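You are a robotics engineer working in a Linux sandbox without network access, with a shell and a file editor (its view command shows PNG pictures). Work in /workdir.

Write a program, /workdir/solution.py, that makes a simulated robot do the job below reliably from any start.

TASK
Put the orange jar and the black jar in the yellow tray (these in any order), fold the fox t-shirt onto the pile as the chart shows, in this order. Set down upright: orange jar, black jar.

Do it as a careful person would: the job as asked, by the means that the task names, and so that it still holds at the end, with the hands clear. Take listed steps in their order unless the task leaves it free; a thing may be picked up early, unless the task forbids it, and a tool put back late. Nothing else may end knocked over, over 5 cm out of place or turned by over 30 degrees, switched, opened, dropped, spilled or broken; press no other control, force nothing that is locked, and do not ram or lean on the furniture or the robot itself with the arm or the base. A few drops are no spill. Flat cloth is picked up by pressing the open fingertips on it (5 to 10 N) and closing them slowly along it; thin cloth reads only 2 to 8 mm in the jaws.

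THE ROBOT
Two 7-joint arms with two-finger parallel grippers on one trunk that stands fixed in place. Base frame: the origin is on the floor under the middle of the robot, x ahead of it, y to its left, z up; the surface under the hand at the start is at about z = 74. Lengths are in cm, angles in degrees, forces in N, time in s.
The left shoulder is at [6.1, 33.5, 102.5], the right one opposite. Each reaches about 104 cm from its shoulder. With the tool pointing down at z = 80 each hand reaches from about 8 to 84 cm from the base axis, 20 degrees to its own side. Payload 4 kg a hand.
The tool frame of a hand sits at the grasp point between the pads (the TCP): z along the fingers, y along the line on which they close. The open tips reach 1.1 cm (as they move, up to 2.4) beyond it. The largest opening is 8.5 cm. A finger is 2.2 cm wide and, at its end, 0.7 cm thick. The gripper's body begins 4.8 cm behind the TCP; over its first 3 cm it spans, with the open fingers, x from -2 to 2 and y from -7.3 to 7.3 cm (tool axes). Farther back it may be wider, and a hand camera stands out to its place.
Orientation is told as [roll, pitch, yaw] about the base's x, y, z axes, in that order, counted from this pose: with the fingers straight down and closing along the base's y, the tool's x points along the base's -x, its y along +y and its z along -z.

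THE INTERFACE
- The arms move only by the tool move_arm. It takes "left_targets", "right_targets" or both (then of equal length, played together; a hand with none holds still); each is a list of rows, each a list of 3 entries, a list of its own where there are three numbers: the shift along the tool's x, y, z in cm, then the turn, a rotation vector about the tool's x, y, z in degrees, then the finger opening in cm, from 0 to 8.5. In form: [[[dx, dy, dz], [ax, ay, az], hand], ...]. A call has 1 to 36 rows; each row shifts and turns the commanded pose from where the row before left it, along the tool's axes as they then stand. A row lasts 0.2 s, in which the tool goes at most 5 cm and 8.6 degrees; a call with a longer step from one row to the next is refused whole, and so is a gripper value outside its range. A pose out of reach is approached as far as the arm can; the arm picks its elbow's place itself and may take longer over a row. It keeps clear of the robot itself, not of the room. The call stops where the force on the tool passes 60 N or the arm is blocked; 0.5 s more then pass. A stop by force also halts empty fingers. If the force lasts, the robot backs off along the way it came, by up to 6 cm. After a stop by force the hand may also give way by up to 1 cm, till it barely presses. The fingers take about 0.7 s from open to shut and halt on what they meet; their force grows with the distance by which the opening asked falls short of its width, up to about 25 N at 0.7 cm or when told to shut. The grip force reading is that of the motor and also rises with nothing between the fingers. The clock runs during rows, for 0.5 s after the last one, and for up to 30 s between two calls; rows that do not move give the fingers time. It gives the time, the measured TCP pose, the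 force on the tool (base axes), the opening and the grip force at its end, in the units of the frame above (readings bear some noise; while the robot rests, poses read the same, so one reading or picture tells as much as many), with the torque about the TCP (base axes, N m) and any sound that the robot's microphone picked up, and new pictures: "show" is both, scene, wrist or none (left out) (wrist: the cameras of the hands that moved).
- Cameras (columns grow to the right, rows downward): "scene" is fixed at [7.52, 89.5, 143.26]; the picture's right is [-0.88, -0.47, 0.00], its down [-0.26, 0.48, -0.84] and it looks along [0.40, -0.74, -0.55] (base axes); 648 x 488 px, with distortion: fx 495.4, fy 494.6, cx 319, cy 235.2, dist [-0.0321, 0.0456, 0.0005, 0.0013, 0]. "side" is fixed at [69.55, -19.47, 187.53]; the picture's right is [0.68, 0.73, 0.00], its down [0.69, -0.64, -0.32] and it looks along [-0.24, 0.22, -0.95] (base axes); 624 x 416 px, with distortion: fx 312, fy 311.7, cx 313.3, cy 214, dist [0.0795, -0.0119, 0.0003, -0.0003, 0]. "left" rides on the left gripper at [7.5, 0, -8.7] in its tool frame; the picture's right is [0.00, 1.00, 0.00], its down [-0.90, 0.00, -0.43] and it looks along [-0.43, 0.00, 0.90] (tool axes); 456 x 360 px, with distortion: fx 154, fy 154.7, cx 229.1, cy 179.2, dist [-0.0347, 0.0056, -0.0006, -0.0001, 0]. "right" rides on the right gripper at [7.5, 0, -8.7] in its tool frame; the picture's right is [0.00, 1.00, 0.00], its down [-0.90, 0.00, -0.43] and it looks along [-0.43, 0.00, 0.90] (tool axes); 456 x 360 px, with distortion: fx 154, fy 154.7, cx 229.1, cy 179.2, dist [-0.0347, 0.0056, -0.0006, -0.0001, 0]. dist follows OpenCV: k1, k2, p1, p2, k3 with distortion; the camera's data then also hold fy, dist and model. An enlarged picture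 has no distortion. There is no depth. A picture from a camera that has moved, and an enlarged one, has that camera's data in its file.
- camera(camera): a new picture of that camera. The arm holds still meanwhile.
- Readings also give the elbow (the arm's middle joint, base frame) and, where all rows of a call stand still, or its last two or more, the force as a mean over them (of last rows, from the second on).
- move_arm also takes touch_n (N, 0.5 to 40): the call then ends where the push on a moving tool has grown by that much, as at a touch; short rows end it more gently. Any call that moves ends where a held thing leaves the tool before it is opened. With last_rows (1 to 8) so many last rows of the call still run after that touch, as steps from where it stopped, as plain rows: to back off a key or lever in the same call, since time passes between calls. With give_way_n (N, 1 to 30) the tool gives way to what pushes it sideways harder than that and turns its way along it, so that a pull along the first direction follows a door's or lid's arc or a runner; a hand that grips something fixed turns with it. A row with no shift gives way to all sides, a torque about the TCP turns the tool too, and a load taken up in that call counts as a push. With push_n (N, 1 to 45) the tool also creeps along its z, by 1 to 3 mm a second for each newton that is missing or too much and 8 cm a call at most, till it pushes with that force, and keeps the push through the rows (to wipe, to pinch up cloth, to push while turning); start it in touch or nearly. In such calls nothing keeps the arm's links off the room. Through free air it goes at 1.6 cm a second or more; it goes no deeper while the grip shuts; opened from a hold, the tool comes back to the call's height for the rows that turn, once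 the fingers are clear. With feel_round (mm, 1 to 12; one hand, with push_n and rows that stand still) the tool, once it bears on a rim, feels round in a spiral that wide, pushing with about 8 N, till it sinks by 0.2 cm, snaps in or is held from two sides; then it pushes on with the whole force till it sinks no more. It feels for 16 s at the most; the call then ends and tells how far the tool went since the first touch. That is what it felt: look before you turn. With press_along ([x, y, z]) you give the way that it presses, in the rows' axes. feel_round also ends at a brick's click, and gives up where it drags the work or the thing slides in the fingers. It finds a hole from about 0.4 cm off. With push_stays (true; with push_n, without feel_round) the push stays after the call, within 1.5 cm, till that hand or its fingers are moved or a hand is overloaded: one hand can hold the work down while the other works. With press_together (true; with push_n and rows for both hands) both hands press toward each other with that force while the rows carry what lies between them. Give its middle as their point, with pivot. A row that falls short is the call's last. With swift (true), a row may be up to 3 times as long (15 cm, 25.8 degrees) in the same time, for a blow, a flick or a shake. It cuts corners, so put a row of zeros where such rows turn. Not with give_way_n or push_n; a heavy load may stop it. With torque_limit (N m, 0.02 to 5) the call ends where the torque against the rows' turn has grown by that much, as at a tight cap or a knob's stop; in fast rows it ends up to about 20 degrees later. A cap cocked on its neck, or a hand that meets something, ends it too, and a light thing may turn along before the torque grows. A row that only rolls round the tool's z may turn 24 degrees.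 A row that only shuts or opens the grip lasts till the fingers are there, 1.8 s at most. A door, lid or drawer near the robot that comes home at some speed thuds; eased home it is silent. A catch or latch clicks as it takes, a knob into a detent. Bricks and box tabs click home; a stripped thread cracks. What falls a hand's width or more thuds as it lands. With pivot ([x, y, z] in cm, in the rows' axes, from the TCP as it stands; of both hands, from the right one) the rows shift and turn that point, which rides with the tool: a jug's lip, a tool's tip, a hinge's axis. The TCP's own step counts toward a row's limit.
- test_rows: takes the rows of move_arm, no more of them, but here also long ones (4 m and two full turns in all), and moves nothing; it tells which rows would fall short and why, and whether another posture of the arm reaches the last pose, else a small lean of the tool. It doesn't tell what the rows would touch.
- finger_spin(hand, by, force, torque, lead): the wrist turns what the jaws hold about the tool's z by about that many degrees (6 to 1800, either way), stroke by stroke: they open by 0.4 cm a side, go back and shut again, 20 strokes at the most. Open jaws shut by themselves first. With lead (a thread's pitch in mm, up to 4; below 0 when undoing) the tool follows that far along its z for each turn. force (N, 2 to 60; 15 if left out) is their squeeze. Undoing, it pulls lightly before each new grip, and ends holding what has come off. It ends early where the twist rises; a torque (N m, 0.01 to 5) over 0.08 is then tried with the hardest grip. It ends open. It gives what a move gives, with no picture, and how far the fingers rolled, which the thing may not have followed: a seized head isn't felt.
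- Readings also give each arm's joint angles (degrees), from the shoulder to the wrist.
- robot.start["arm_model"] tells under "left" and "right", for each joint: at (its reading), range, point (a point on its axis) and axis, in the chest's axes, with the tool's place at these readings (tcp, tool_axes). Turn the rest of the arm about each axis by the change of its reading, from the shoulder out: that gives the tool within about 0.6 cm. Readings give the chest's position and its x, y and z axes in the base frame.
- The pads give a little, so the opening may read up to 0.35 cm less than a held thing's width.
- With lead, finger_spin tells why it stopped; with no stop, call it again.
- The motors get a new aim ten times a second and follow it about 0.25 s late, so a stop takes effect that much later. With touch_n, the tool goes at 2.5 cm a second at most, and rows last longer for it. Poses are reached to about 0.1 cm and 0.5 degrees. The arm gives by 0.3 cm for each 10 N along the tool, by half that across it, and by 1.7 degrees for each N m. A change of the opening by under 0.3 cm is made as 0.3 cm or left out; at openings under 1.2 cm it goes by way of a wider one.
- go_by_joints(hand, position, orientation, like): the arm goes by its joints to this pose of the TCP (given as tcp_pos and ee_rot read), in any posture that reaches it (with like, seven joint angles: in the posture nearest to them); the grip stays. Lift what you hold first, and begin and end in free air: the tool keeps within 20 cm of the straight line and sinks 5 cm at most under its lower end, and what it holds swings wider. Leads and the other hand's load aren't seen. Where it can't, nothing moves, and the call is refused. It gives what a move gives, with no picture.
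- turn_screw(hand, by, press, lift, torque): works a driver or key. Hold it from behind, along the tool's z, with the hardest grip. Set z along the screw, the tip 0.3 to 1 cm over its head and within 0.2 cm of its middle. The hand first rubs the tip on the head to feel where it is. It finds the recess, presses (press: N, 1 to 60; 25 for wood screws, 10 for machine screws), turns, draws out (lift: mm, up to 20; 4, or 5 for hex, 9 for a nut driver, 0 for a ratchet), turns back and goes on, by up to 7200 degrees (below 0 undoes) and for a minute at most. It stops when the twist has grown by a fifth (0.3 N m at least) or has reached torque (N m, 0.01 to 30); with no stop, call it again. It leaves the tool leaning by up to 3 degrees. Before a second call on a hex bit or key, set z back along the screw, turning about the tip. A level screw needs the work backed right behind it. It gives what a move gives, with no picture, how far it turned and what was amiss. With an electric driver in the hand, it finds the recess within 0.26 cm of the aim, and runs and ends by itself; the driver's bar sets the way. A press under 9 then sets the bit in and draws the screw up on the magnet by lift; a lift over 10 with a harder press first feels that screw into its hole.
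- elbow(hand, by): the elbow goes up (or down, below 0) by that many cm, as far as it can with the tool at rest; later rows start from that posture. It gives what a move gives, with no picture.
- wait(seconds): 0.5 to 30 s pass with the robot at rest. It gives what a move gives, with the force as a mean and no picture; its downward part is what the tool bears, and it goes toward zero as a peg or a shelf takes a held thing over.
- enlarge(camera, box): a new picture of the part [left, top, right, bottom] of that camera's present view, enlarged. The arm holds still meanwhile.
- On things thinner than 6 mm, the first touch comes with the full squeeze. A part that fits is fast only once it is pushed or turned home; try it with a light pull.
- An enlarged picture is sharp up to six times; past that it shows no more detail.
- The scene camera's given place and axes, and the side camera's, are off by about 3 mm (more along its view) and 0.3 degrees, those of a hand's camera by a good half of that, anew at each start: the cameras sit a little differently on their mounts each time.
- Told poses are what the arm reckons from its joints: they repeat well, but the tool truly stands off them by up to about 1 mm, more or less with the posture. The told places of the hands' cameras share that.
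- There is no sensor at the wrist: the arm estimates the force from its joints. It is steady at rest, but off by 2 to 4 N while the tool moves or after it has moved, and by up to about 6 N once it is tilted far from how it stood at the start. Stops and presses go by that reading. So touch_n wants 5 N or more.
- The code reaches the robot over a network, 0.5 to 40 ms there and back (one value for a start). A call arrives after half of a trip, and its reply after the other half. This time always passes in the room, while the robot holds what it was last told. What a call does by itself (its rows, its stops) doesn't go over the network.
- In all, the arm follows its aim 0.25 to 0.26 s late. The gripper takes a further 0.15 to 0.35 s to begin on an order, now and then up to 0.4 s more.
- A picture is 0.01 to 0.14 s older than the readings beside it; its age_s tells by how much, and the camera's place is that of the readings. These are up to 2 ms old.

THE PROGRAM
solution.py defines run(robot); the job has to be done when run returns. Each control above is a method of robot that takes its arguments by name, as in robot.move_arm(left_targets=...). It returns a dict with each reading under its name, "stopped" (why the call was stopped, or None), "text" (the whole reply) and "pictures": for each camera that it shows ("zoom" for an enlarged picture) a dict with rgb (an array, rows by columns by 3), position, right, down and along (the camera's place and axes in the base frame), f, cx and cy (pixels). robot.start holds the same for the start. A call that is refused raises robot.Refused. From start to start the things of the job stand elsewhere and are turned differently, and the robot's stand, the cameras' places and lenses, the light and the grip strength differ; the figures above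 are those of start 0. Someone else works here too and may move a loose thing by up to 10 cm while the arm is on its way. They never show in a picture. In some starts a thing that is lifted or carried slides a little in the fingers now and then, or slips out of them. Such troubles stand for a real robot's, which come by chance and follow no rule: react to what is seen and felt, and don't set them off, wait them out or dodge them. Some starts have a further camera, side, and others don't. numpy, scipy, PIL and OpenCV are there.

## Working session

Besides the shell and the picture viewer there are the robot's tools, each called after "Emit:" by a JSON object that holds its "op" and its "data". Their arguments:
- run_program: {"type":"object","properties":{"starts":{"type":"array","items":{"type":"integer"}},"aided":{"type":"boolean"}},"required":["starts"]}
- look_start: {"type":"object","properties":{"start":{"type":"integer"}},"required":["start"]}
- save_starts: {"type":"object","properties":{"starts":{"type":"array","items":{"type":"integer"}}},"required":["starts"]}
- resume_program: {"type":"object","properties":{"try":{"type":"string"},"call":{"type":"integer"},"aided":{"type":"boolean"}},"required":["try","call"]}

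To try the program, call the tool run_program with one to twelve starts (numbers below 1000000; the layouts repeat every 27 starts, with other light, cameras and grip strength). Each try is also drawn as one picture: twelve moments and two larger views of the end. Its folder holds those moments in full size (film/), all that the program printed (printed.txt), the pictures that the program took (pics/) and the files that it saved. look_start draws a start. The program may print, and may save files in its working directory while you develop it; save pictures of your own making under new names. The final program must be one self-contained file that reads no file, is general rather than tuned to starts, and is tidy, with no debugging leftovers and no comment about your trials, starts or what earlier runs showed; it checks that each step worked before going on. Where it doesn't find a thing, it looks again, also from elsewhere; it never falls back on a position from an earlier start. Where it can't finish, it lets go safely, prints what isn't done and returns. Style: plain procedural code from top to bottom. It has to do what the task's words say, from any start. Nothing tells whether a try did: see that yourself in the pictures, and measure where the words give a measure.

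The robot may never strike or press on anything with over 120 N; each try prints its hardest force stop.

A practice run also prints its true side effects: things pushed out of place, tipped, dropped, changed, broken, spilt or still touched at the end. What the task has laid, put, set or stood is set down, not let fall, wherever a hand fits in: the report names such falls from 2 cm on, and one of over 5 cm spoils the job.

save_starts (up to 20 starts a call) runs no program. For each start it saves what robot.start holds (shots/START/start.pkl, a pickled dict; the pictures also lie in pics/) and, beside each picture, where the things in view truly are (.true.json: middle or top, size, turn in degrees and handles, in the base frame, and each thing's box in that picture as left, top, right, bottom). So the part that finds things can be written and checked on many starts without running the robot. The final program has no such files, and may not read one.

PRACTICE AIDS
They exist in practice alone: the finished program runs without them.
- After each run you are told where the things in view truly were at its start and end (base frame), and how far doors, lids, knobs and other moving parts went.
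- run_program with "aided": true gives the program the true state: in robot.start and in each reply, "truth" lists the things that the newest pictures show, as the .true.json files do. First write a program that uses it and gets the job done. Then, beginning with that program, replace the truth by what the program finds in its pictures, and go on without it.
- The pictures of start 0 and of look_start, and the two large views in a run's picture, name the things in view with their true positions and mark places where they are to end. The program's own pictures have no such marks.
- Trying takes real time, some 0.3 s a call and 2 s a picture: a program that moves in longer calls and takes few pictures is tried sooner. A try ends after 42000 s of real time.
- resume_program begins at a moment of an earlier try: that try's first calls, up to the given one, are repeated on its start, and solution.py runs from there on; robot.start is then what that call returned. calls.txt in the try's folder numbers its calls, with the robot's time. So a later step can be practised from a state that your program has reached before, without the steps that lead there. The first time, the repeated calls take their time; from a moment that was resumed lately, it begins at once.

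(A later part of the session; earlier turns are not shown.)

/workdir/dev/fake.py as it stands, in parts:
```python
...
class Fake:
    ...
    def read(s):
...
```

```bash
cd /workdir && cat dev/stage.py dev/st.py dev/off.py dev/t6.py dev/fake.py dev/lg.sh dev/ed.py dev/mon.py; ls runs | grep 020; ls runs/020_start2000
```

```text
exec(open('/workdir/dev/off.py').read())
# usage: stage.py runglob marker idxs radius size cols : the look_down pictures after the n-th marker picture
run,mark,idx,rad,size,cols=sys.argv[1].split(','),sys.argv[2],eval(sys.argv[3]),float(sys.argv[4]),int(sys.argv[5]),int(sys.argv[6])
narrow=float(sys.argv[7]) if len(sys.argv)>7 else 1
ims=[]
for d in sum([sorted(glob.glob('runs/'+r+'*')) for r in run],[]):
    if not restore(d): continue
    al=sorted(glob.glob(d+'/p[0-9]*.pkl')); ms=[i for i,f in enumerate(al) if mark in f]
    fs=[f for f in al[(ms[0] if ms else 0):] if 'look_down' in f]
    for i in np.atleast_1d(idx):
        w=int(size*narrow)
        if i>=len(fs) or -i>len(fs): ims.append(np.zeros((size,w,3),np.uint8)); continue
        v=load(fs[i]); m=shirt_in(v); P=MAP_XY[m]; c=(P.min(0)+P.max(0))/2 if area_of(m)>200 else state['pile'][:2]
        g=(size/2-np.indices((size,size)))*2*rad/size
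        px=project(v,np.dstack([g[0]+c[0],g[1]+c[1],g[0]*0+TABLE+(0 if area_of(m)>200 else 4.2)])).astype(np.float32)
        im=cv2.remap(v['rgb'],px,None,cv2.INTER_CUBIC); im=np.clip(im*(200/np.percentile(im,90)),0,255).astype(np.uint8)[:,(size-w)//2:(size-w)//2+w].copy()
        cv2.putText(im,d[5:8]+' '+d.split('start')[1]+' '+os.path.basename(fs[i])[:3],(3,14),0,0.45,(255,0,0),1); ims.append(im)
sheet(ims,cols)
exec(open('/workdir/dev/off.py').read())
# usage: st.py runs name cols : true-ortho picture + height map from the stereo pair (colour scale 0..6 cm above the base level)
def heights(a,b,frame,base,R=15,N=240):
    g=(N/2-np.indices((N,N)))*2*R/N; xy=to_world(frame,np.dstack([g[0],g[1]]))
    def prep(p):
        x=p['rgb'].astype(np.float32).mean(2); x=np.log(x+10); return cv2.GaussianBlur(x,(0,0),0.8)-cv2.GaussianBlur(x,(0,0),5)
    A,B=prep(a),prep(b); hs=np.arange(-1,base+8,0.1); C=[]; blur=lambda x,s=2.5:cv2.GaussianBlur(x,(0,0),s)
    for h in hs:
        P=np.dstack([xy,np.full((N,N),TABLE+h)]); u,v=(cv2.remap(I,project(p,P).astype(np.float32),None,cv2.INTER_CUBIC) for I,p in((A,a),(B,b)))
        C.append(blur(blur(u*v)/np.sqrt(blur(u*u)*blur(v*v)+1e-10),3.5))
    C=np.array(C); H=cv2.medianBlur(hs[C.argmax(0)].astype(np.float32),5); P=np.dstack([xy,H+TABLE])
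    col=[cv2.remap(p['table'].astype(np.float32),project(p,P).astype(np.float32),None,cv2.INTER_LINEAR)>0 for p in(a,b)]
    im=cv2.remap(a['rgb'],project(a,P).astype(np.float32),None,cv2.INTER_CUBIC); H[col[0]|col[1]]=0
    return H,im,g
if __name__=='__main__':
  ims=[]
  for d in sum([sorted(glob.glob('runs/'+r+'*')) for r in sys.argv[1].split(',')],[]):
    for name in sys.argv[2].split(','):
        fs=sorted(glob.glob(d+'/p*st_'+name+'.pkl'))
        if len(fs)<2 or not restore(d): continue
        a,b=load(fs[-2]),load(fs[-1]); base=0 if name.startswith('packet') else 4.2
        if base: f=state['pile']
        else: f=np.array(eval(re.findall(r'FIT (\[[^\]]*\])',open(d+'/log.txt').read())[-1])); f[:2]=to_world(f,[-11,0])
        H,im,g=heights(a,b,f,base); im=np.clip(im*(200/np.percentile(im,90)),0,255).astype(np.uint8); im[H<=0]=230
        hm=cv2.applyColorMap(np.clip((H-base)/6*255,0,255).astype(np.uint8),cv2.COLORMAP_TURBO)[:,:,::-1].copy()
        for I in(im,hm): cv2.rectangle(I,(120-76,120-92),(120+76,120+92),(255,255,255) if I is hm else (255,0,0),1)
        core=H[(abs(g[0])<8)&(abs(g[1])<7)]-base
        cv2.putText(im,d.split('start')[1]+' '+name,(3,14),0,0.45,(255,0,0),1); cv2.putText(hm,'%.1f %.1f %.1f'%tuple(np.percentile(core,[5,50,95])),(3,14),0,0.45,(255,255,255),1)
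        ims.append(np.hstack([im,hm]))
  sheet(ims,int(sys.argv[3]))
import glob,os,sys,pickle,re,time
os.chdir('/workdir')
for f in sorted(glob.glob('src/[a-z]_*.py')): exec(open(f).read())
def log(*a):
    if state.get('verbose'): print(*[np.round(x,2).tolist() if isinstance(x,(np.ndarray,np.floating,float)) else x for x in a])
def save_pic(*a): pass
def load(f):
    p=pickle.load(open(f,'rb')); return {**p,**colours(p.get('hand','right'),p)}
def restore(d):
    state.clear()
    t=open(d+'/log.txt').read()
    m=re.search(r'SURVEY edge (\S+) tray (.*) pile (.*) chart (.*) shirt (.*)',t)
    if not m: return False
    state['edge']=float(m[1])
    for k,v in zip(('tray','pile','chart','shirt'),m.groups()[1:]): state[k]=np.array(eval(v))
    state['wall']=min(state['pile'][1]-17,state['shirt'][1]-20)
    for f in sorted(glob.glob(d+'/p0[12]_*.pkl')): load(f)
    m=re.search(r'WALL (\S+)',t); f=sorted(glob.glob(d+'/p*survey_back.pkl'))
    if m: state['wall']=float(m[1])
    elif f and os.environ.get('WALL'): state['wall']=find_wall(load(f[-1]))
    return True
def crop(im,c,r,size=400):
    a=((np.array(c[:2])-MAP_ORIGIN)/CELL); k=size/(2*r/CELL)
    M=np.array([[-k,0,size/2+k*a[1]],[0,-k,size/2+k*a[0]]])
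    return cv2.warpAffine(np.ascontiguousarray(im),M,(size,size)),(lambda p:np.round(size/2-(np.asarray(p)[...,::-1]-np.array(c[:2])[::-1])*size/(2*r)).astype(np.int32))
def sheet(ims,cols,f='tmp/a.jpg'):
    ims=list(ims)
    while len(ims)%cols: ims.append(ims[0]*0)
    cv2.imwrite(f,np.vstack([np.hstack(ims[i:i+cols]) for i in range(0,len(ims),cols)])[:,:,::-1],[1,90])
exec(open('/workdir/dev/off.py').read()); s=open('dev/dbg.py').read(); exec(s[s.index('def log_plan'):]); exec(open('dev/fake.py').read()); exec(open(sys.argv[1]).read())
seen={}
for d in sorted(glob.glob('runs/0*')):
    if os.path.exists(d+'/log.txt') and glob.glob(d+'/p*survey_back.pkl') and 'SURVEY edge' in open(d+'/log.txt').read(): seen[int(d.split('start')[1])%27]=d
pickle.dump(seen,open('tmp/layouts.pkl','wb'))
for st in eval(sys.argv[2]):
    if st%27 not in seen: print(st,'no layout'); continue
    restore(seen[st%27]); state['verbose']=1; f=state['work']=choose_place(FLAT_HALF,6); O=np.vstack([FLAT_HALF,FLAT_HALF[::-1]*[1,-1]]); fake(); setV(st//27%12); print('=',st%27)
    v={'mask':drawn(to_world(f,O))}; v['outline']=outline_of(v['mask']); what=sys.argv[3]
    if 's' in what: fold_side(v,f,1), fold_side(v,f,-1)
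    v['mask']&=drawn(rectangle(f,44,17.5)); v['outline']=outline_of(v['mask'])
    if 'h' in what: fold_hem(v,f)
    v['mask']&=drawn(rectangle([*to_world(f,[-11,0]),f[2]],22,18.2)); v['outline']=outline_of(v['mask'])
    if 't' in what: turn_onto_pile(v,f)
# a kinematic stand-in robot for offline dry runs
class Fake:
    class Refused(Exception): pass
    def __init__(s):
        s.p={'left':np.array([49.,43,106]),'right':np.array([45.,-7,110])}
        s.R={h:tool_axes(np.array([0,0,0,0,0,0,0.])) for h in HANDS}; s.w={h:8.5 for h in HANDS}; s.t=0; s.start=s.read(); s.low=[]
    def read(s):
        r={'t':round(s.t,1),'stopped':None}
        for h in HANDS:
            r[h+'_tcp_pos']=s.p[h].tolist(); r[h+'_ee_rot']=Rotation.from_matrix(s.R[h]*[-1,1,-1]).as_euler('xyz',degrees=True).tolist()
            wr=s.p[h]-31*s.R[h][:,2]; roll=wrap(bearing(s.R[h][:,0])-outward(h,wr))
            r[h+'_joint angles']=[0,25,0,75,0,85,roll*(1 if h=='right' else -1)]
            r[h+'_width']=max(s.w[h],0.3); r[h+'_grip_force']=0; r[h+'_ft_force']=[0,0,0]
            r[h+'_elbow']=((SHOULDER[h]+wr)/2+[0,0,30]).tolist()
        return r
    def move_arm(s,left_targets=None,right_targets=None,**o):
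        for h,rows in (('left',left_targets),('right',right_targets)):
            for d,a,w in rows or []:
                assert norm(d)<=(15 if o.get('swift') else 5) and norm(a)<=(25.8 if o.get('swift') else 8.6) and 0<=w<=8.5,(d,a,w)
                s.p[h]=s.p[h]+s.R[h]@d; s.R[h]=s.R[h]@Rotation.from_rotvec(a,degrees=True).as_matrix(); s.w[h]=w
        s.t+=0.5+0.2*len(left_targets or right_targets)
        return s.read()
    def elbow(s,**k): return s.read()
    def wait(s,**k): return s.read()
def log_move(ways,track):
    if state.get('verbose',0)>1: print('  mv',state['reading']['t'],*[f"{h[0]} {np.round(track[h][-1],1).tolist()} clr{min(clearance(*hand_balls(p)).min() for p in track[h]):.1f}" for h in ways])
def watch(*a,**k): pass
def fake():
    keep=dict(state); begin(Fake()); state.update({k:v for k,v in keep.items() if k not in('robot','reading','aim','opening')})
#!/bin/bash
# usage: lg.sh rundir from_t to_t
awk -v a=$2 -v b=$3 '{match($0,/t=[0-9.]+/); t=substr($0,RSTART+2,RLENGTH-2)+0; if(t>=a&&t<=b)print}' /workdir/runs/$1/log.txt | grep -v "TRUE" | sed -E 's/^\[[0-9]+s /[/; s/ err\[(-?0\.[0-2],?){6}\]//g; s/ j\[[^]]*\]//g; s/\.0([],])/\1/g; s/-0([],])/0\1/g' | cut -c1-${4:-260}
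import re,glob
def sub(f,a,b):
    f=glob.glob('/workdir/src/'+f+'_*.py')[0] if len(f)==1 else f
    s=open(f).read(); assert a in s,(f,a); open(f,'w').write(s.replace(a,b))
def subfn(f,name,new):
    f=glob.glob('/workdir/src/'+f+'_*.py')[0] if len(f)==1 else f
    s=open(f).read(); m=re.search(r'^def '+name+r'\(.*?(?=^def |^# ----|\Z)',s,re.S|re.M); assert m,name
    open(f,'w').write(s[:m.start()]+(new.strip('\n')+'\n\n\n' if new.strip() else '')+s[m.end():])
import sys,cv2,numpy as np,os
# usage: mon.py cols width files...
cols=int(sys.argv[1]); W=int(sys.argv[2]); fs=sys.argv[3:]
ims=[]
for f in fs:
    im=cv2.imread(f); im=cv2.resize(im,(W,int(im.shape[0]*W/im.shape[1])),interpolation=cv2.INTER_AREA if W<im.shape[1] else cv2.INTER_CUBIC)
    cv2.putText(im,f.replace('runs/','').replace('_start','s').replace('.png','').replace('.jpg','')[-30:],(3,14),0,0.45,(0,0,255),1); ims.append(im)
H=max(i.shape[0] for i in ims); ims=[np.pad(i,((0,H-i.shape[0]),(0,0),(0,0))) for i in ims]
while len(ims)%cols: ims.append(ims[0]*0)
cv2.imwrite('/workdir/tmp/a.jpg',np.vstack([np.hstack(ims[i:i+cols]) for i in range(0,len(ims),cols)]),[1,92])
020_start1951
020_start1986
020_start2000
020_start2038
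020_start2055
020_start2104
020_start2111
020_start2145
020_start2160
020_start2195
020_start2238
020_start2257
calls.txt
film
film.png
log.txt
p01_survey_front.jpg
p01_survey_front.pkl
p02_survey_front.jpg
p02_survey_front.pkl
p03_look_down.jpg
p03_look_down.pkl
p04_survey_back.jpg
p04_survey_back.pkl
p05_survey_back.jpg
p05_survey_back.pkl
p06_look_down.jpg
p06_look_down.pkl
p07_pick_jar.jpg
p07_pick_jar.pkl
p08_place_jar.jpg
p08_place_jar.pkl
p09_place_jar.jpg
p09_place_jar.pkl
p10_look_down.jpg
p10_look_down.pkl
p11_pick_jar.jpg
p11_pick_jar.pkl
p12_place_jar.jpg
p12_place_jar.pkl
p13_place_jar.jpg
p13_place_jar.pkl
p14_look_down.jpg
p14_look_down.pkl
p15_look_down.jpg
p15_look_down.pkl
p16_look_down.jpg
p16_look_down.pkl
p17_hang_scene.jpg
p17_hang_scene.pkl
p18_look_down.jpg
p18_look_down.pkl
p19_hang_scene.jpg
p19_hang_scene.pkl
p20_look_down.jpg
p20_look_down.pkl
p21_look_down.jpg
p21_look_down.pkl
p22_look_down.jpg
p22_look_down.pkl
p23_look_down.jpg
p23_look_down.pkl
p24_look_down.jpg
p24_look_down.pkl
p25_look_down.jpg
p25_look_down.pkl
p26_mid_scene.jpg
p26_mid_scene.pkl
p27_touch_scene.jpg
p27_touch_scene.pkl
p28_look_down.jpg
p28_look_down.pkl
p29_st_pile.jpg
p29_st_pile.pkl
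p30_st_pile.jpg
p30_st_pile.pkl
p31_end_scene.jpg
p31_end_scene.pkl
pics
printed.txt
solution.py
```

```bash
cd /workdir && python3 dev/stage.py 020 hang "[1,3,5]" 28 300 9 0.75
```

```text
(no output)
```

View /workdir/tmp/a.jpg

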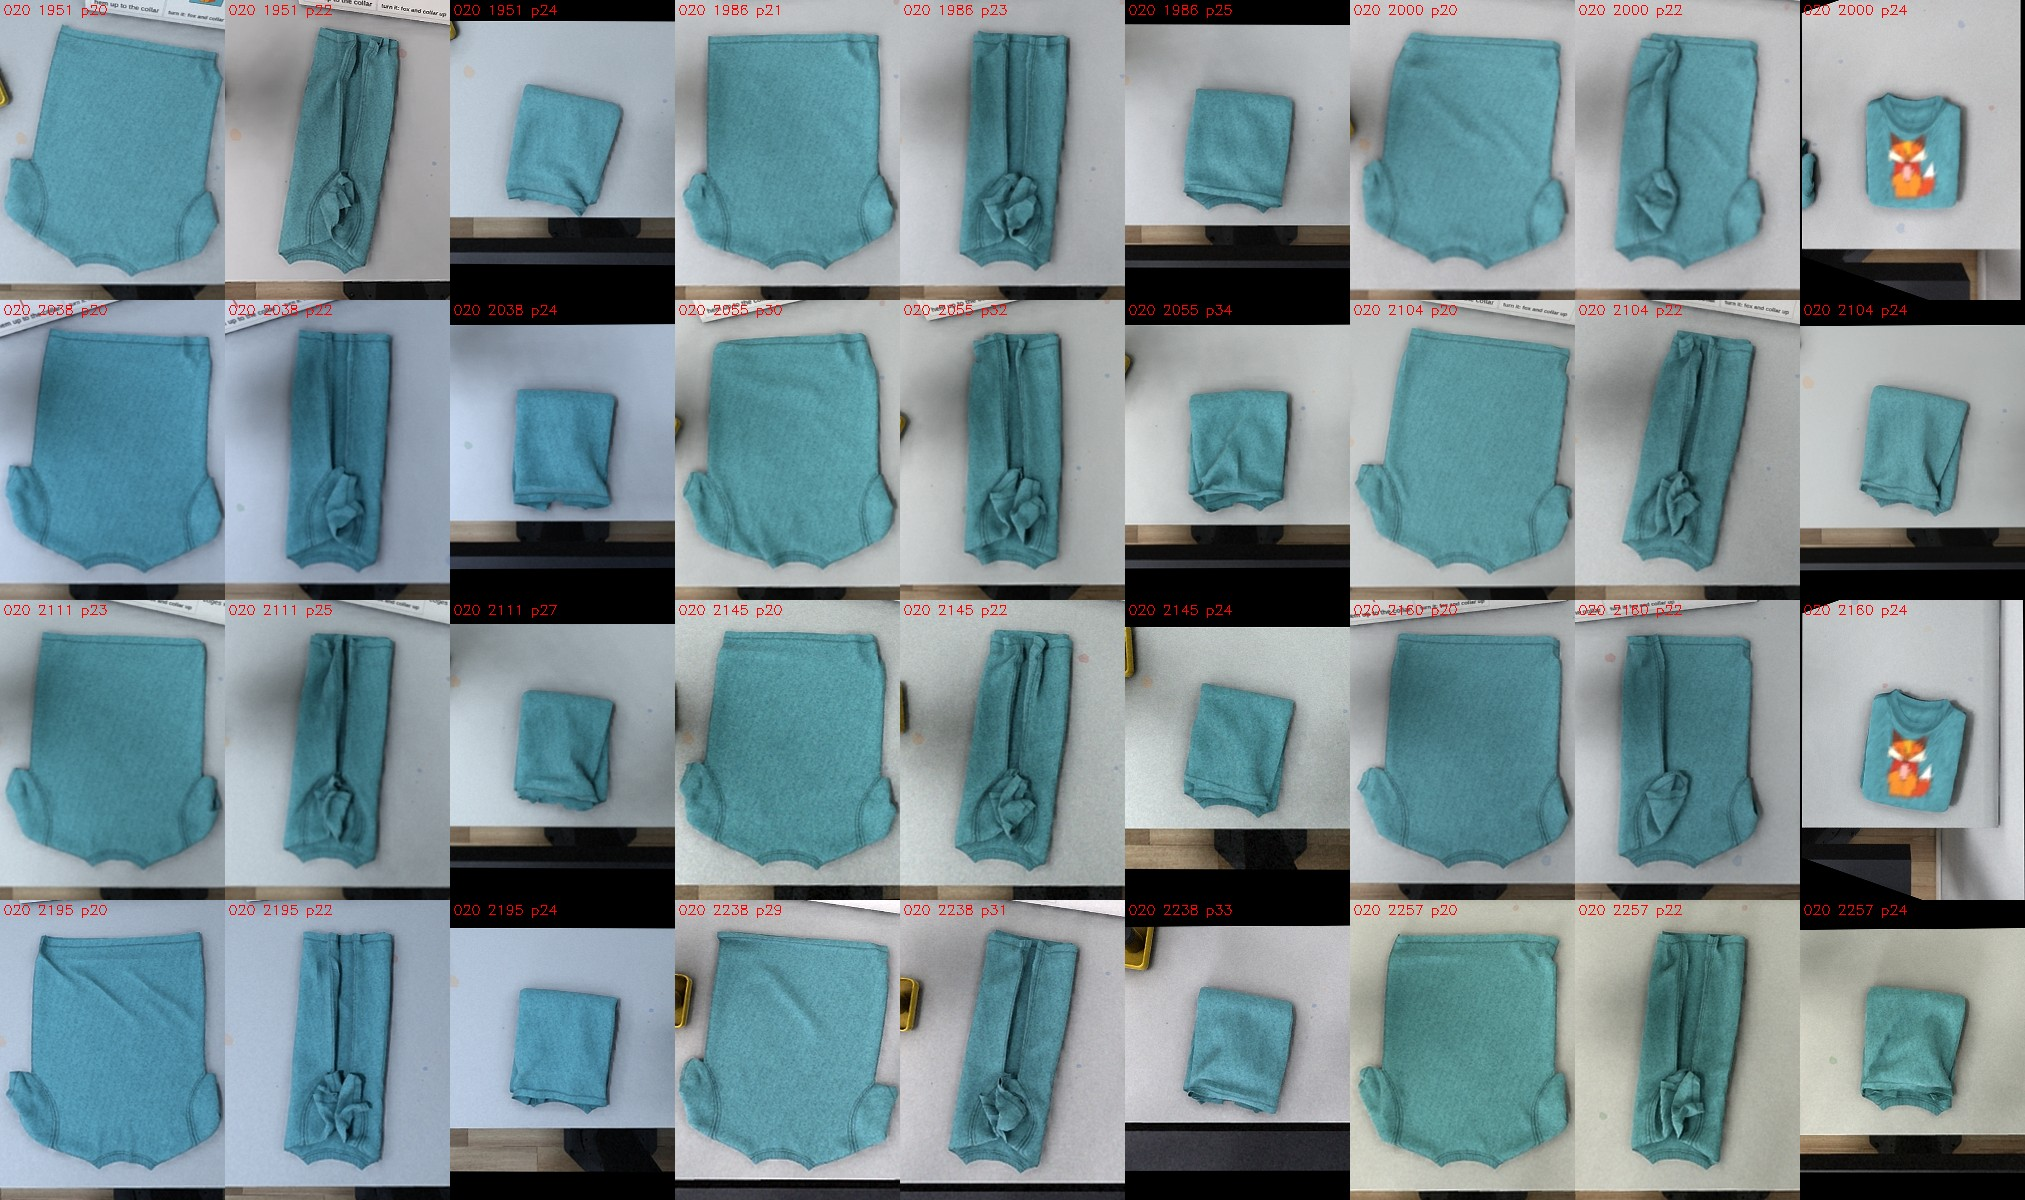

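```bash
cd /workdir && grep TRUE runs/020_start2111/log.txt | tail -4; cat runs/020_start2111/printed.txt | tail; python3 - <<'E'
import json,glob
f=sorted(glob.glob('shots/0/pics/*.true.json')+glob.glob('shots/0/*.true.json'))
print(f); print(open(f[0]).read()[:3000])
E
```

```text
[2204s t=219.6]     TRUE [[[60.8, -39.7, 77.1], [59.8, -45.7, 77.0], [60.1, -46.6, 86.9], [62.0, -43.1, 86.9]], [62.2, -44.1, 76.1], 0.08, 97.4]
[2267s t=221.7]     TRUE [[[55.9, -37.9, 74.5], [55.5, -44.5, 75.2], [52.9, -44.5, 84.1], [54.4, -41.0, 83.9]], [57.6, -43.3, 74.2], 0.1, 94.5]
[2336s t=224.5]     TRUE [[[50.2, -35.8, 78.7], [48.5, -42.4, 79.2], [39.2, -40.8, 79.5], [40.6, -37.0, 80.0]], [50.3, -41.1, 78.5], 0.23, 83.1]
[2370s t=227.6]     TRUE [[[50.1, -35.8, 78.7], [48.5, -42.3, 79.2], [39.2, -40.8, 79.5], [40.6, -36.9, 80.0]], [50.3, -41.1, 78.6], 0.27, 81.8]
['shots/0/pics/000_left.true.json', 'shots/0/pics/000_right.true.json', 'shots/0/pics/000_scene.true.json', 'shots/0/pics/000_side.true.json']
{"time_s": 0.0, "things": [{"name": "orange jar", "centre": [36.1, 47.5, 76.6], "size": [4.1, 4.1, 5.3], "yaw": -117.0, "tilt": 0, "foot_top_z": [74.0, 79.3], "box": [238, 63, 260, 89]}, {"name": "jar tray", "top": [55.8, 47.4, 74.4], "size": [14.4, 8.9], "yaw": -103.0}, {"name": "black jar", "centre": [40.8, 39.0, 76.6], "size": [4.1, 4.1, 5.3], "yaw": -89.0, "tilt": 0, "foot_top_z": [74.0, 79.3], "box": [199, 90, 220, 111]}, {"name": "fox t-shirt", "centre": [71.7, -37.6, 77.6], "corners": [[63.4, -32.3, 75.1], [72.7, -49.3, 74.5], [79.3, -43.6, 75.3], [69.8, -25.8, 74.6]], "top_z": 86.5, "own_corners": [[64.4, -34.6, 74.2], [71.5, -36.3, 74.2], [72.7, -47.9, 74.1], [69.7, -27.9, 74.1]], "lies_open": 0.19, "neck": [78.9, -41.8, 74.5], "box": [-3, 186, 25, 225]}, {"name": "yellow tray",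 "centre": [55.8, 47.4, 75.2], "size": [15.0, 9.5, 2.5], "yaw": -103.0, "tilt": 0, "foot_top_z": [74.0, 76.5], "box": [214, 139, 275, 184]}]}
```

```bash
cd /workdir && python3 dev/st.py 020 pile 4
```

```text
(no output)
```

View /workdir/tmp/a.jpg

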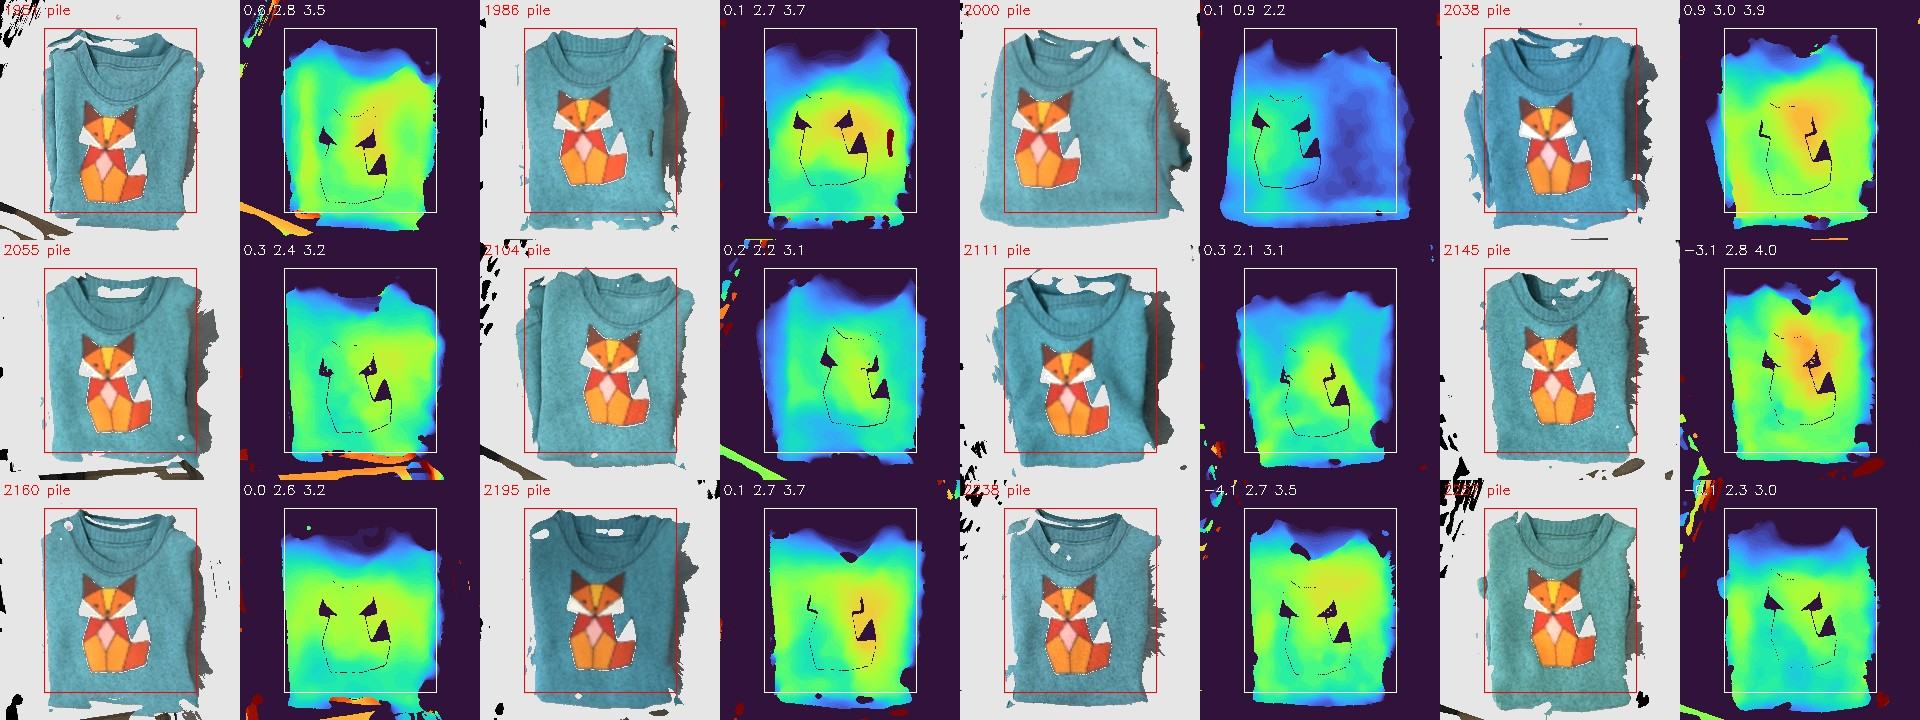

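```bash
cd /workdir && cat dev/e11.py | head -32; for s in 1951 1986 2000 2038 2055 2104 2111 2145 2160 2195 2238 2257; do echo $s $(grep TRUE runs/020_start$s/log.txt | tail -1 | cut -c1-200) $(grep PILE runs/020_start$s/log.txt | tail -1| cut -d' ' -f3-); done
```

```text
def pat(frame,spots,level):
    for sp in spots:
        pose=pose_for(wish(to_world(frame,sp),level,frame[2],(0,0),V['patw'])); pose[3]=outward('right',pose)+wrap(pose[3]-outward('right',pose))
        travel({'right':changed(pose,(0,0,7))}); move({'right':[pose,pose,changed(pose,(0,0,7))]},pace=[1.8,1,3.6])
def setV(k):
    V.update(press=0.2,let=[1.4,2.2][k%2],short=0.7,low=1.1,hemgrip=2,hline=8.2,sline=8.4,lean=[25,0][k//2%2],bite=2.1,sslide=0.5,slet=[1.3,2.2][k%2],
             hbite=2.2,pinat=-18.5,inset=2.2,hwide=0.25,hlow=1.2,
             phi=[(0,0),(45,45),(25,25),(0,0),(45,45),(25,25),(0,0),(45,45),(80,80),(0,0),(80,25),(45,45)][k],ttilt=8,tback=0.3,twide=0.3,tlow=1.6,tslide=4,patw=5)
def run(robot):
    begin(robot); log_truth(robot.start); k=START()//27%12
    setV(k); log(V)
    try:
        survey_front(); look_at_pile(); survey_back(); put_jars_in_tray()
        state['work']=choose_place(FLAT_HALF,6); first=choose_place(SHAKEN_HALF,10); log('WORK',state['work'],first); w=first[2]
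        drag_into_reach(look_at_shirt(46))
        v=look_at_shirt(); ax=long_axis(v['outline'])
        cs=[corner_toward(v['outline'],a,1.7) for a in (ax,ax+183)]
        if not hang_and_lay([dict(point=p,closing=i+90,opening=3.8,leeway=60,camera_side=i+180) for p,i in cs],first,30,-11,-1,(39,46)): return
        v=look_at_shirt()
        cs=[corner_toward(v['outline'],w+a,2.6) for a in (38,-30)]
        if not hang_and_lay([dict(point=p,closing=w+90,opening=3) for p,i in cs],state['work'],41,20,1,(24,31)): return
        v=look_at_shirt(); f,m=fit_shirt(v,state['work'],(None,None)); log('FIT',f,np.abs(m).max(1).astype(float))
        if np.abs(m).mean()>1.2: return
        for side,hw in ((1,(9,None)),(-1,(9,9))):
            ok=fold_side(v,f,side) or fold_side(look_at_shirt(),f,side); log('OK',ok)
            v=look_at_shirt(); f,m=fit_shirt(v,f,hw); log('FIT',f,m.mean(1).astype(float))
        look_at_pile()
        log('OK',fold_onto_pile(v,f))
        look_down('right',state['pile'],44,20,90)
        stereo('pile',state['pile'],7)
    except Exception as e:
        import traceback; log(traceback.format_exc()); print('EXC',e)
1951 [2233s t=219.2] TRUE [[[46.2, -39.3, 78.6], [49.5, -50.3, 79.6], [37.5, -49.4, 78.6], [40.2, -45.1, 79.5]], [48.2, -43.7, 78.3], 0.27, 81.5] PILE [40.54, -45.85, 22.64]
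1986 [2282s t=222.8] TRUE [[[44.1, -29.3, 78.5], [43.5, -37.3, 78.7], [39.4, -38.4, 80.4], [39.6, -30.5, 80.7]], [50.0, -33.4, 78.3], 0.27, 82.3] PILE [40.16, -34.07, -0.16]
2000 [2148s t=218.0] TRUE [[[48.6, -25.2, 78.6], [49.9, -41.3, 78.4], [39.4, -47.6, 74.1], [43.0, -28.2, 79.9]], [52.7, -32.4, 78.3], 0.35, 81.2] PILE [43.76, -34.5, -0.25]
2038 [2151s t=212.0] TRUE [[[45.5, -27.0, 75.9], [46.4, -39.9, 78.9], [40.4, -42.0, 79.2], [38.7, -35.6, 79.9]], [49.3, -37.3, 78.5], 0.29, 81.8] PILE [40.27, -37.44, -2.52]
2055 [2381s t=291.3] TRUE [[[46.7, -33.5, 79.0], [43.3, -41.7, 79.4], [39.4, -43.4, 79.7], [37.2, -35.6, 78.9]], [48.0, -37.9, 78.3], 0.28, 81.6] PILE [38.89, -37.74, -4.19]
2104 [2473s t=210.5] TRUE [[[43.7, -27.3, 79.0], [49.7, -37.0, 78.8], [44.1, -42.0, 79.3], [40.2, -37.4, 79.4]], [51.6, -35.3, 78.3], 0.3, 81.8] PILE [41.87, -36.97, 27.6]
2111 [2370s t=227.6] TRUE [[[50.1, -35.8, 78.7], [48.5, -42.3, 79.2], [39.2, -40.8, 79.5], [40.6, -36.9, 80.0]], [50.3, -41.1, 78.6], 0.27, 81.8] PILE [42.23, -40.19, -15.71]
2145 [2230s t=213.6] TRUE [[[53.3, -30.7, 78.9], [50.1, -35.9, 79.3], [44.7, -35.6, 80.4], [46.0, -30.2, 80.0]], [54.4, -35.7, 78.6], 0.27, 82.2] PILE [46.0, -31.76, -23.91]
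2160 [2271s t=225.7] TRUE [[[44.2, -42.9, 78.6], [40.6, -49.9, 79.6], [37.1, -47.9, 78.9], [38.1, -42.6, 80.0]], [47.7, -47.7, 78.3], 0.29, 81.8] PILE [39.49, -46.66, -9.44]
2195 [2297s t=202.4] TRUE [[[51.7, -15.0, 79.3], [49.3, -22.7, 78.8], [47.8, -24.4, 79.3], [46.3, -16.4, 79.9]], [55.2, -20.8, 78.4], 0.28, 82.2] PILE [46.26, -18.02, -9.5]
2238 [2383s t=275.9] TRUE [[[42.0, -35.6, 78.9], [44.5, -42.7, 78.7], [38.9, -44.8, 79.8], [35.5, -40.8, 80.3]], [44.9, -37.8, 78.3], 0.26, 81.8] PILE [37.2, -41.49, 25.5]
2257 [2244s t=217.4] TRUE [[[44.0, -35.6, 78.5], [47.4, -46.1, 78.9], [46.4, -46.6, 79.1], [41.1, -43.4, 79.3]], [52.0, -40.8, 78.4], 0.3, 81.7] PILE [42.7, -43.32, 19.2]
```

```bash
cd /workdir && grep -n "PLAN\|turns\|OK\|FIT\|WORK\|WALL" runs/020_start2000/log.txt | cut -c1-250; echo; for s in 1951 1986 2038 2055 2104 2111 2145 2160 2195 2238 2257; do echo "== $s"; grep "PLAN\|turns\|WORK" runs/020_start$s/log.txt | cut -d' ' -f3- | cut -c1-200; done
```

```text
14:[37s t=23.3] WALL -73.1
61:[123s t=73.4] WORK [47.8, 2.94, -2.0] [42.5, 4.24, -7.0]
115:[1211s t=137.8] FIT [49.57, 3.14, -5.92] [2.16, 2.45, 0.97, 1.46, 1.29, 0.85, 0.58]
116:[1212s t=137.8] PLAN 2.02 gaps [6, 7, 6, 6, 6] r [68,15,0,18,-1]>[67,4,-5,4,15] tr[0,0,0,0] l [42,23,-6,1,-1]>[40,3,-6,1,4] tr[0,0,0,0]
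127:[1434s t=152.1] OK True
128:[1434s t=152.1]   turns 4.53 [['left'], ['right']]
132:[1442s t=156.5] FIT [49.73, 2.99, -6.53] [1.83, 0.75, 1.09, 0.66, 1.05, 0.51, 0.31]
133:[1443s t=156.5] PLAN 0.51 gaps [6, 6, 6, 6, 7] r [67,-13,-6,5,1]>[68,-2,-6,3,-12] tr[0,0,0,0] l [37,-14,-6,1,1]>[39,5,-6,1,-6] tr[0,0,0,0]
134:[1443s t=156.5]   turns -1.09 [('left', 'right')]
138:[1457s t=165.0]   turns 0.55 [('left', 'right')]
142:[1467s t=169.9] PLAN 0.56 gaps [6, 6, 6, 6, 7] r [67,-13,-6,5,1]>[68,-2,-6,3,-12] tr[0,0,0,0] l [37,-14,-6,1,0]>[39,5,-6,1,-6] tr[0,0,0,0]
143:[1467s t=169.9]   turns -1.04 [('left', 'right')]
146:[1475s t=174.6] OK False
147:[1475s t=174.6]   turns 0.61 [('left', 'right')]
150:[1479s t=176.3] FIT [49.23, -0.26, -16.58] [0.77, -3.58, 0.6, 0.43, -1.34, 0.36, 0.07]
151:[1479s t=176.3] PLAN 0.68 gaps [6, 6, 6, 6, 6, 6, 6] l [70,5,73,-6,-14]>[32,12,73,-5,-17] tr[0,0,0,0] r [69,-13,73,2,15]>[27,-6,73,0,14] tr[0,0,0,0]
162:[1673s t=190.5] OK True
169:[1692s t=196.5] PLAN 1.39 gaps [8, 8, 13, 14, 14, 14, 14, 14, 14] l [49,9,-107,-4,-13]>[34,-24,-90,1,-26] tr[0,0,0,0] r [44,-12,-107,4,13]>[34,-45,-90,0,26] tr[0,0,0,0]
189:[2148s t=218.0] OK True

== 1951
WORK [46.6, 14.57, -9.0] [40.5, 7.47, -2.0]
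PLAN 7.73 gaps [7, 9, 10, 10, 9] r [67,25,12,31,6]>[66,13,-4,11,14] tr[0,0,0,0] l [39,35,-9,0,-1]>[35,14,-9,2,5] tr[0,0,0,0]
PLAN 0.85 gaps [6, 6, 7, 8, 10] r [63,-3,-9,10,-1]>[65,7,-9,6,-9] tr[0,0,0,0] l [33,-3,-10,0,1]>[37,16,-10,-1,-5] tr[0,0,0,0]
  turns 4.45 [['left'], ['right']]
PLAN 32.47 gaps [6, 6, 6, 6, 6, 6, 6] l [69,17,119,9,-35]>[29,23,83,-11,-19] tr[2,0,0,0] r [67,4,-55,13,-1]>[27,10,-93,-6,21] tr[1,0,0,0]
PLAN 4.01 gaps [7, 7, 7, 7, 7, 7, 7, 6, 6] l [46,22,-99,-7,-45]>[28,-42,-67,18,-42] tr[0,0,0,0] r [43,7,-98,0,0]>[35,-55,-60,-15,-15] tr[0,0,0,0]
  turns 2.44 [('left', 'right')]
== 1986
WORK [47.8, 5.89, 0.0] [42.5, 6.69, -7.0]
PLAN 2.86 gaps [6, 6, 6, 6, 6] r [66,20,7,21,2]>[67,7,3,3,17] tr[0,0,0,0] l [39,25,1,3,-1]>[39,3,1,2,3] tr[0,0,0,0]
  turns 4.41 [('left', 'right')]
PLAN 0.59 gaps [6, 6, 6, 6, 7] l [67,-11,0,9,1]>[67,3,1,2,-15] tr[0,0,0,0] r [38,-13,1,0,1]>[37,4,1,0,-5] tr[0,0,0,0]
  turns 4.8 [('left', 'right')]
PLAN 1.63 gaps [6, 6, 6, 6, 6, 6, 6] l [70,12,86,-3,-17]>[30,15,86,-6,-15] tr[0,0,0,0] r [69,-3,-94,-1,17]>[29,0,-94,1,16] tr[0,0,0,0]
PLAN 0.58 gaps [6, 6, 12, 12, 12, 12, 12, 12, 12] l [47,13,-94,-2,-23]>[31,-26,-90,0,-35] tr[0,0,0,0] r [46,-2,-94,1,23]>[31,-42,-90,0,35] tr[0,0,0,0]
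== 2038
WORK [46.5, 0.44, 0.0] [41.5, 6.74, 2.0]
PLAN 1.55 gaps [7, 7, 6, 6, 6] r [67,12,-5,16,-2]>[67,1,-4,3,15] tr[0,0,0,0] l [39,20,-4,0,-1]>[38,-2,-4,1,4] tr[0,0,0,0]
  turns 4.03 [('left', 'right')]
PLAN 1.59 gaps [5, 6, 6, 6, 6] r [66,-17,-2,6,1]>[67,-4,-2,1,-13] tr[0,0,0,0] l [36,-19,-2,-3,0]>[37,0,-2,1,-7] tr[0,0,0,0]
  turns -2.17 [('left', 'right')]
PLAN 8.52 gaps [6, 6, 6, 6, 6, 6, 6] l [69,4,65,6,1]>[28,8,86,-2,-16] tr[1,0,0,0] r [69,-10,-93,0,30]>[28,-7,-93,-4,17] tr[0,0,0,0]
PLAN 1.42 gaps [6, 6, 6, 6, 6, 6, 6, 6, 6] l [46,5,-93,-2,-36]>[31,-31,-93,-1,-36] tr[0,0,0,0] r [45,-7,-93,1,23]>[30,-43,-93,1,23] tr[0,0,0,0]
== 2055
WORK [47.1, -1.64, 3.0] [40.8, 0.66, -4.0]
PLAN 0.58 gaps [7, 6, 6, 6, 6] r [66,12,2,9,-1]>[66,0,2,1,18] tr[0,0,0,0] l [39,17,1,0,-1]>[39,-5,1,3,1] tr[0,0,0,0]
  turns 3.75 [('left', 'right')]
PLAN 3.16 gaps [6, 7, 7, 8, 8] l [67,-16,2,19,0]>[67,-5,3,3,-15] tr[0,0,0,0] r [38,-21,5,1,1]>[37,-5,4,0,-5] tr[1,0,0,0]
PLAN 6.23 gaps [6, 6, 6, 6, 6, 6, 6] l [69,4,69,2,-8]>[29,5,89,0,-19] tr[1,0,0,0] r [70,-9,-90,-2,29]>[29,-9,-90,-4,20] tr[0,0,0,0]
PLAN 1.1 gaps [6, 6, 12, 12, 12, 12, 12, 12, 12] l [46,6,-90,0,-25]>[30,-29,-94,-2,-37] tr[0,0,0,0] r [47,-9,-90,0,22]>[29,-45,-94,3,34] tr[0,0,0,0]
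== 2104
WORK [47.5, 15.52, -6.0] [42.8, 7.12, -2.0]
PLAN 8.21 gaps [6, 7, 6, 6, 6] r [67,26,15,31,8]>[67,16,-3,8,15] tr[0,0,0,0] l [42,36,-6,-1,-1]>[39,14,-6,1,5] tr[0,0,0,0]
PLAN 0.36 gaps [6, 6, 6, 6, 6] l [65,-2,-6,4,1]>[66,10,-6,2,-18] tr[0,0,0,0] r [35,-2,-6,0,1]>[37,15,-5,2,0] tr[0,0,0,0]
  turns 5.0 [['right'], ['left']]
  turns 2.6 [('left', 'right')]
PLAN 11.15 gaps [6, 6, 6, 6, 6, 6, 6] l [70,18,95,-2,-31]>[31,27,80,-7,-19] tr[1,0,0,0] r [69,5,-75,4,7]>[29,13,-94,-8,23] tr[1,0,0,0]
PLAN 1.38 gaps [6, 6, 6, 7, 7, 6, 6, 6, 6] l [48,25,-101,-8,-42]>[30,-34,-62,20,-38] tr[0,0,0,0] r [46,11,-99,1,5]>[37,-47,-60,-8,-1] tr[0,0,0,0]
== 2111
WORK [47.4, 9.58, -1.0] [43.1, 5.28, -2.0]
PLAN 5.19 gaps [6, 6, 6, 6, 6] r [67,23,12,27,5]>[67,11,0,5,16] tr[0,0,0,0] l [40,30,-2,3,-1]>[39,8,-2,2,4] tr[0,0,0,0]
  turns 4.83 [['left'], ['right']]
PLAN 0.45 gaps [6, 6, 6, 6, 6] l [66,-6,0,8,1]>[67,7,-1,1,-16] tr[0,0,0,0] r [38,-9,-1,0,1]>[38,10,-1,1,-4] tr[0,0,0,0]
  turns 3.65 [('left', 'right')]
PLAN 5.91 gaps [6, 6, 6, 6, 6, 6, 6] l [70,16,85,-5,-29]>[30,20,85,-8,-19] tr[0,0,0,0] r [69,2,-76,2,10]>[29,6,-93,0,20] tr[1,0,0,0]
PLAN 4.9 gaps [6, 6, 6, 6, 6, 6, 6, 6, 6] l [47,18,-95,-5,-52]>[35,-31,-106,-11,-51] tr[0,0,0,0] r [46,6,-95,1,11]>[32,-42,-106,1,10] tr[0,0,0,0]
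== 2145
WORK [52.3, 8.45, -2.0] [47.9, 9.45, -9.0]
PLAN 6.74 gaps [6, 6, 6, 6, 6] r [71,21,12,30,6]>[72,10,-1,6,17] tr[0,0,0,0] l [45,29,-4,6,-1]>[44,7,-4,4,3] tr[0,0,0,0]
PLAN 1.12 gaps [6, 6, 6, 6, 6] l [72,-7,-4,12,0]>[73,4,-3,2,-19] tr[0,0,0,0] r [41,-10,-3,1,1]>[42,9,-2,4,2] tr[0,0,0,0]
  turns 3.87 [('left', 'right')]
PLAN 2.81 gaps [6, 6, 6, 6, 6, 6, 6] l [75,13,88,-3,-22]>[35,19,83,-3,-21] tr[0,0,0,0] r [74,0,-98,1,21]>[33,6,-97,2,21] tr[0,0,0,0]
PLAN 6.49 gaps [6, 6, 8, 8, 8, 8, 8, 8, 8] l [53,16,-95,-5,-42]>[40,-22,-114,-19,-51] tr[0,0,0,0] r [51,4,-97,3,20]>[35,-33,-114,8,29] tr[0,0,0,0]
== 2160
WORK [46.5, -6.74, 0.0] [43.1, -0.04, 2.0]
PLAN 0.93 gaps [7, 6, 6, 6, 6] r [67,6,-2,12,-1]>[67,-6,-1,4,18] tr[0,0,0,0] l [39,12,-1,0,-1]>[39,-11,-1,3,2] tr[0,0,0,0]
  turns 3.62 [('left', 'right')]
PLAN 3.6 gaps [5, 6, 6, 6, 6] r [66,-24,2,6,2]>[65,-10,4,4,-10] tr[0,0,0,0] l [37,-25,2,-3,0]>[36,-10,4,2,-8] tr[0,0,0,0]
  turns -2.58 [('left', 'right')]
  turns -1.18 [('left', 'right')]
PLAN 3.49 gaps [5, 6, 6, 6, 6] r [66,-24,2,5,2]>[65,-10,3,3,-10] tr[0,0,0,0] l [37,-25,2,-3,0]>[36,-10,3,2,-9] tr[0,0,0,0]
  turns -2.59 [('left', 'right')]
  turns 4.14 [('left', 'right')]
PLAN 15.86 gaps [6, 6, 6, 6, 6, 6, 6] l [69,-3,56,7,-2]>[30,-2,88,5,-20] tr[1,0,0,0] r [69,-16,-112,6,32]>[31,-15,-91,-7,22] tr[1,0,0,0]
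PLAN 6.91 gaps [6, 6, 6, 6, 6, 6, 6, 6, 6] l [47,-2,91,0,-46]>[31,-37,80,-6,-47] tr[0,0,0,0] r [46,-17,90,0,1]>[29,-52,80,0,-1] tr[1,0,0,0]
== 2195
WORK [52.1, 20.78, -1.0] [46.7, 23.48, -6.0]
  turns 3.48 [('left', 'right')]
PLAN 17.5 gaps [5, 6, 6, 6, 6] l [72,35,-4,23,-3]>[72,24,-2,8,13] tr[0,0,0,0] r [44,40,42,16,16]>[44,19,14,8,13] tr[0,0,0,0]
  turns 2.0 [('left', 'right')]
  turns 4.68 [('left', 'right')]
PLAN 0.59 gaps [6, 6, 6, 6, 6] l [73,6,1,3,1]>[73,19,2,4,-18] tr[0,0,0,0] r [43,3,2,6,1]>[42,19,3,3,3] tr[0,0,0,0]
  turns 5.0 [['right'], ['left']]
  turns 2.99 [('left', 'right')]
PLAN 5.56 gaps [6, 6, 6, 6, 6, 6, 6] l [75,27,82,-2,-10]>[34,31,87,1,-23] tr[0,0,0,0] r [75,13,74,6,36]>[34,16,86,-2,24] tr[0,0,0,0]
PLAN 0.75 gaps [6, 6, 12, 12, 12, 12, 12, 12, 12] l [53,29,87,-1,-27]>[38,-8,81,-7,-38] tr[0,0,0,0] r [51,14,87,1,21]>[36,-24,81,3,33] tr[0,0,0,0]
== 2238
WORK [41.3, -7.04, -8.0] [38.2, -5.34, -10.0]
PLAN 0.14 gaps [10, 10, 8, 9, 8] r [62,5,-7,0,-1]>[60,-9,-7,2,15] tr[0,0,0,0] l [34,12,-7,0,-1]>[31,-9,-7,1,5] tr[0,0,0,0]
  turns 5.0 [['left'], ['right']]
PLAN 4.68 gaps [5, 6, 6, 6, 7] r [59,-25,-5,5,1]>[60,-12,-5,-1,-14] tr[0,0,0,0] l [32,-26,-6,-5,0]>[33,-6,-5,0,-7] tr[2,0,0,0]
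  turns -1.36 [('left', 'right')]
PLAN 7.85 gaps [6, 6, 6, 6, 6, 6, 6] l [65,-4,64,0,-7]>[25,4,79,-5,-18] tr[1,0,0,0] r [62,-18,-115,7,25]>[23,-10,-101,-16,17] tr[1,0,0,0]
PLAN 1.55 gaps [6, 6, 9, 9, 9, 9, 9, 6, 6] l [42,0,-97,-6,-33]>[26,-40,-64,18,-42] tr[0,0,0,0] r [39,-12,-100,5,26]>[31,-51,-64,-15,32] tr[0,0,0,0]
  turns 0.85 [('left', 'right')]
== 2257
WORK [47.9, -0.03, 0.0] [47.6, 1.27, 1.0]
PLAN 1.26 gaps [6, 6, 6, 6, 6] r [67,13,2,14,0]>[68,2,-1,2,17] tr[0,0,0,0] l [41,19,-2,0,-1]>[40,-1,-2,2,3] tr[0,0,0,0]
  turns 4.36 [('left', 'right')]
PLAN 1.84 gaps [6, 6, 6, 6, 6] l [67,-16,-6,17,-1]>[68,-3,-2,3,-15] tr[0,0,0,0] r [37,-18,-2,1,1]>[38,0,-1,1,-4] tr[0,0,0,0]
  turns 4.35 [('left', 'right')]
PLAN 1.73 gaps [6, 6, 6, 6, 6, 6, 6] l [71,6,83,-4,-18]>[33,11,83,-2,-18] tr[0,0,0,0] r [70,-9,-97,0,18]>[31,-4,-97,2,18] tr[0,0,0,0]
PLAN 1.45 gaps [6, 6, 6, 6, 6, 6, 6, 6, 6] l [49,8,-96,-6,-51]>[31,-40,-71,19,-48] tr[0,0,0,0] r [48,-4,-97,1,6]>[36,-51,-68,-12,-1] tr[0,0,0,0]
```

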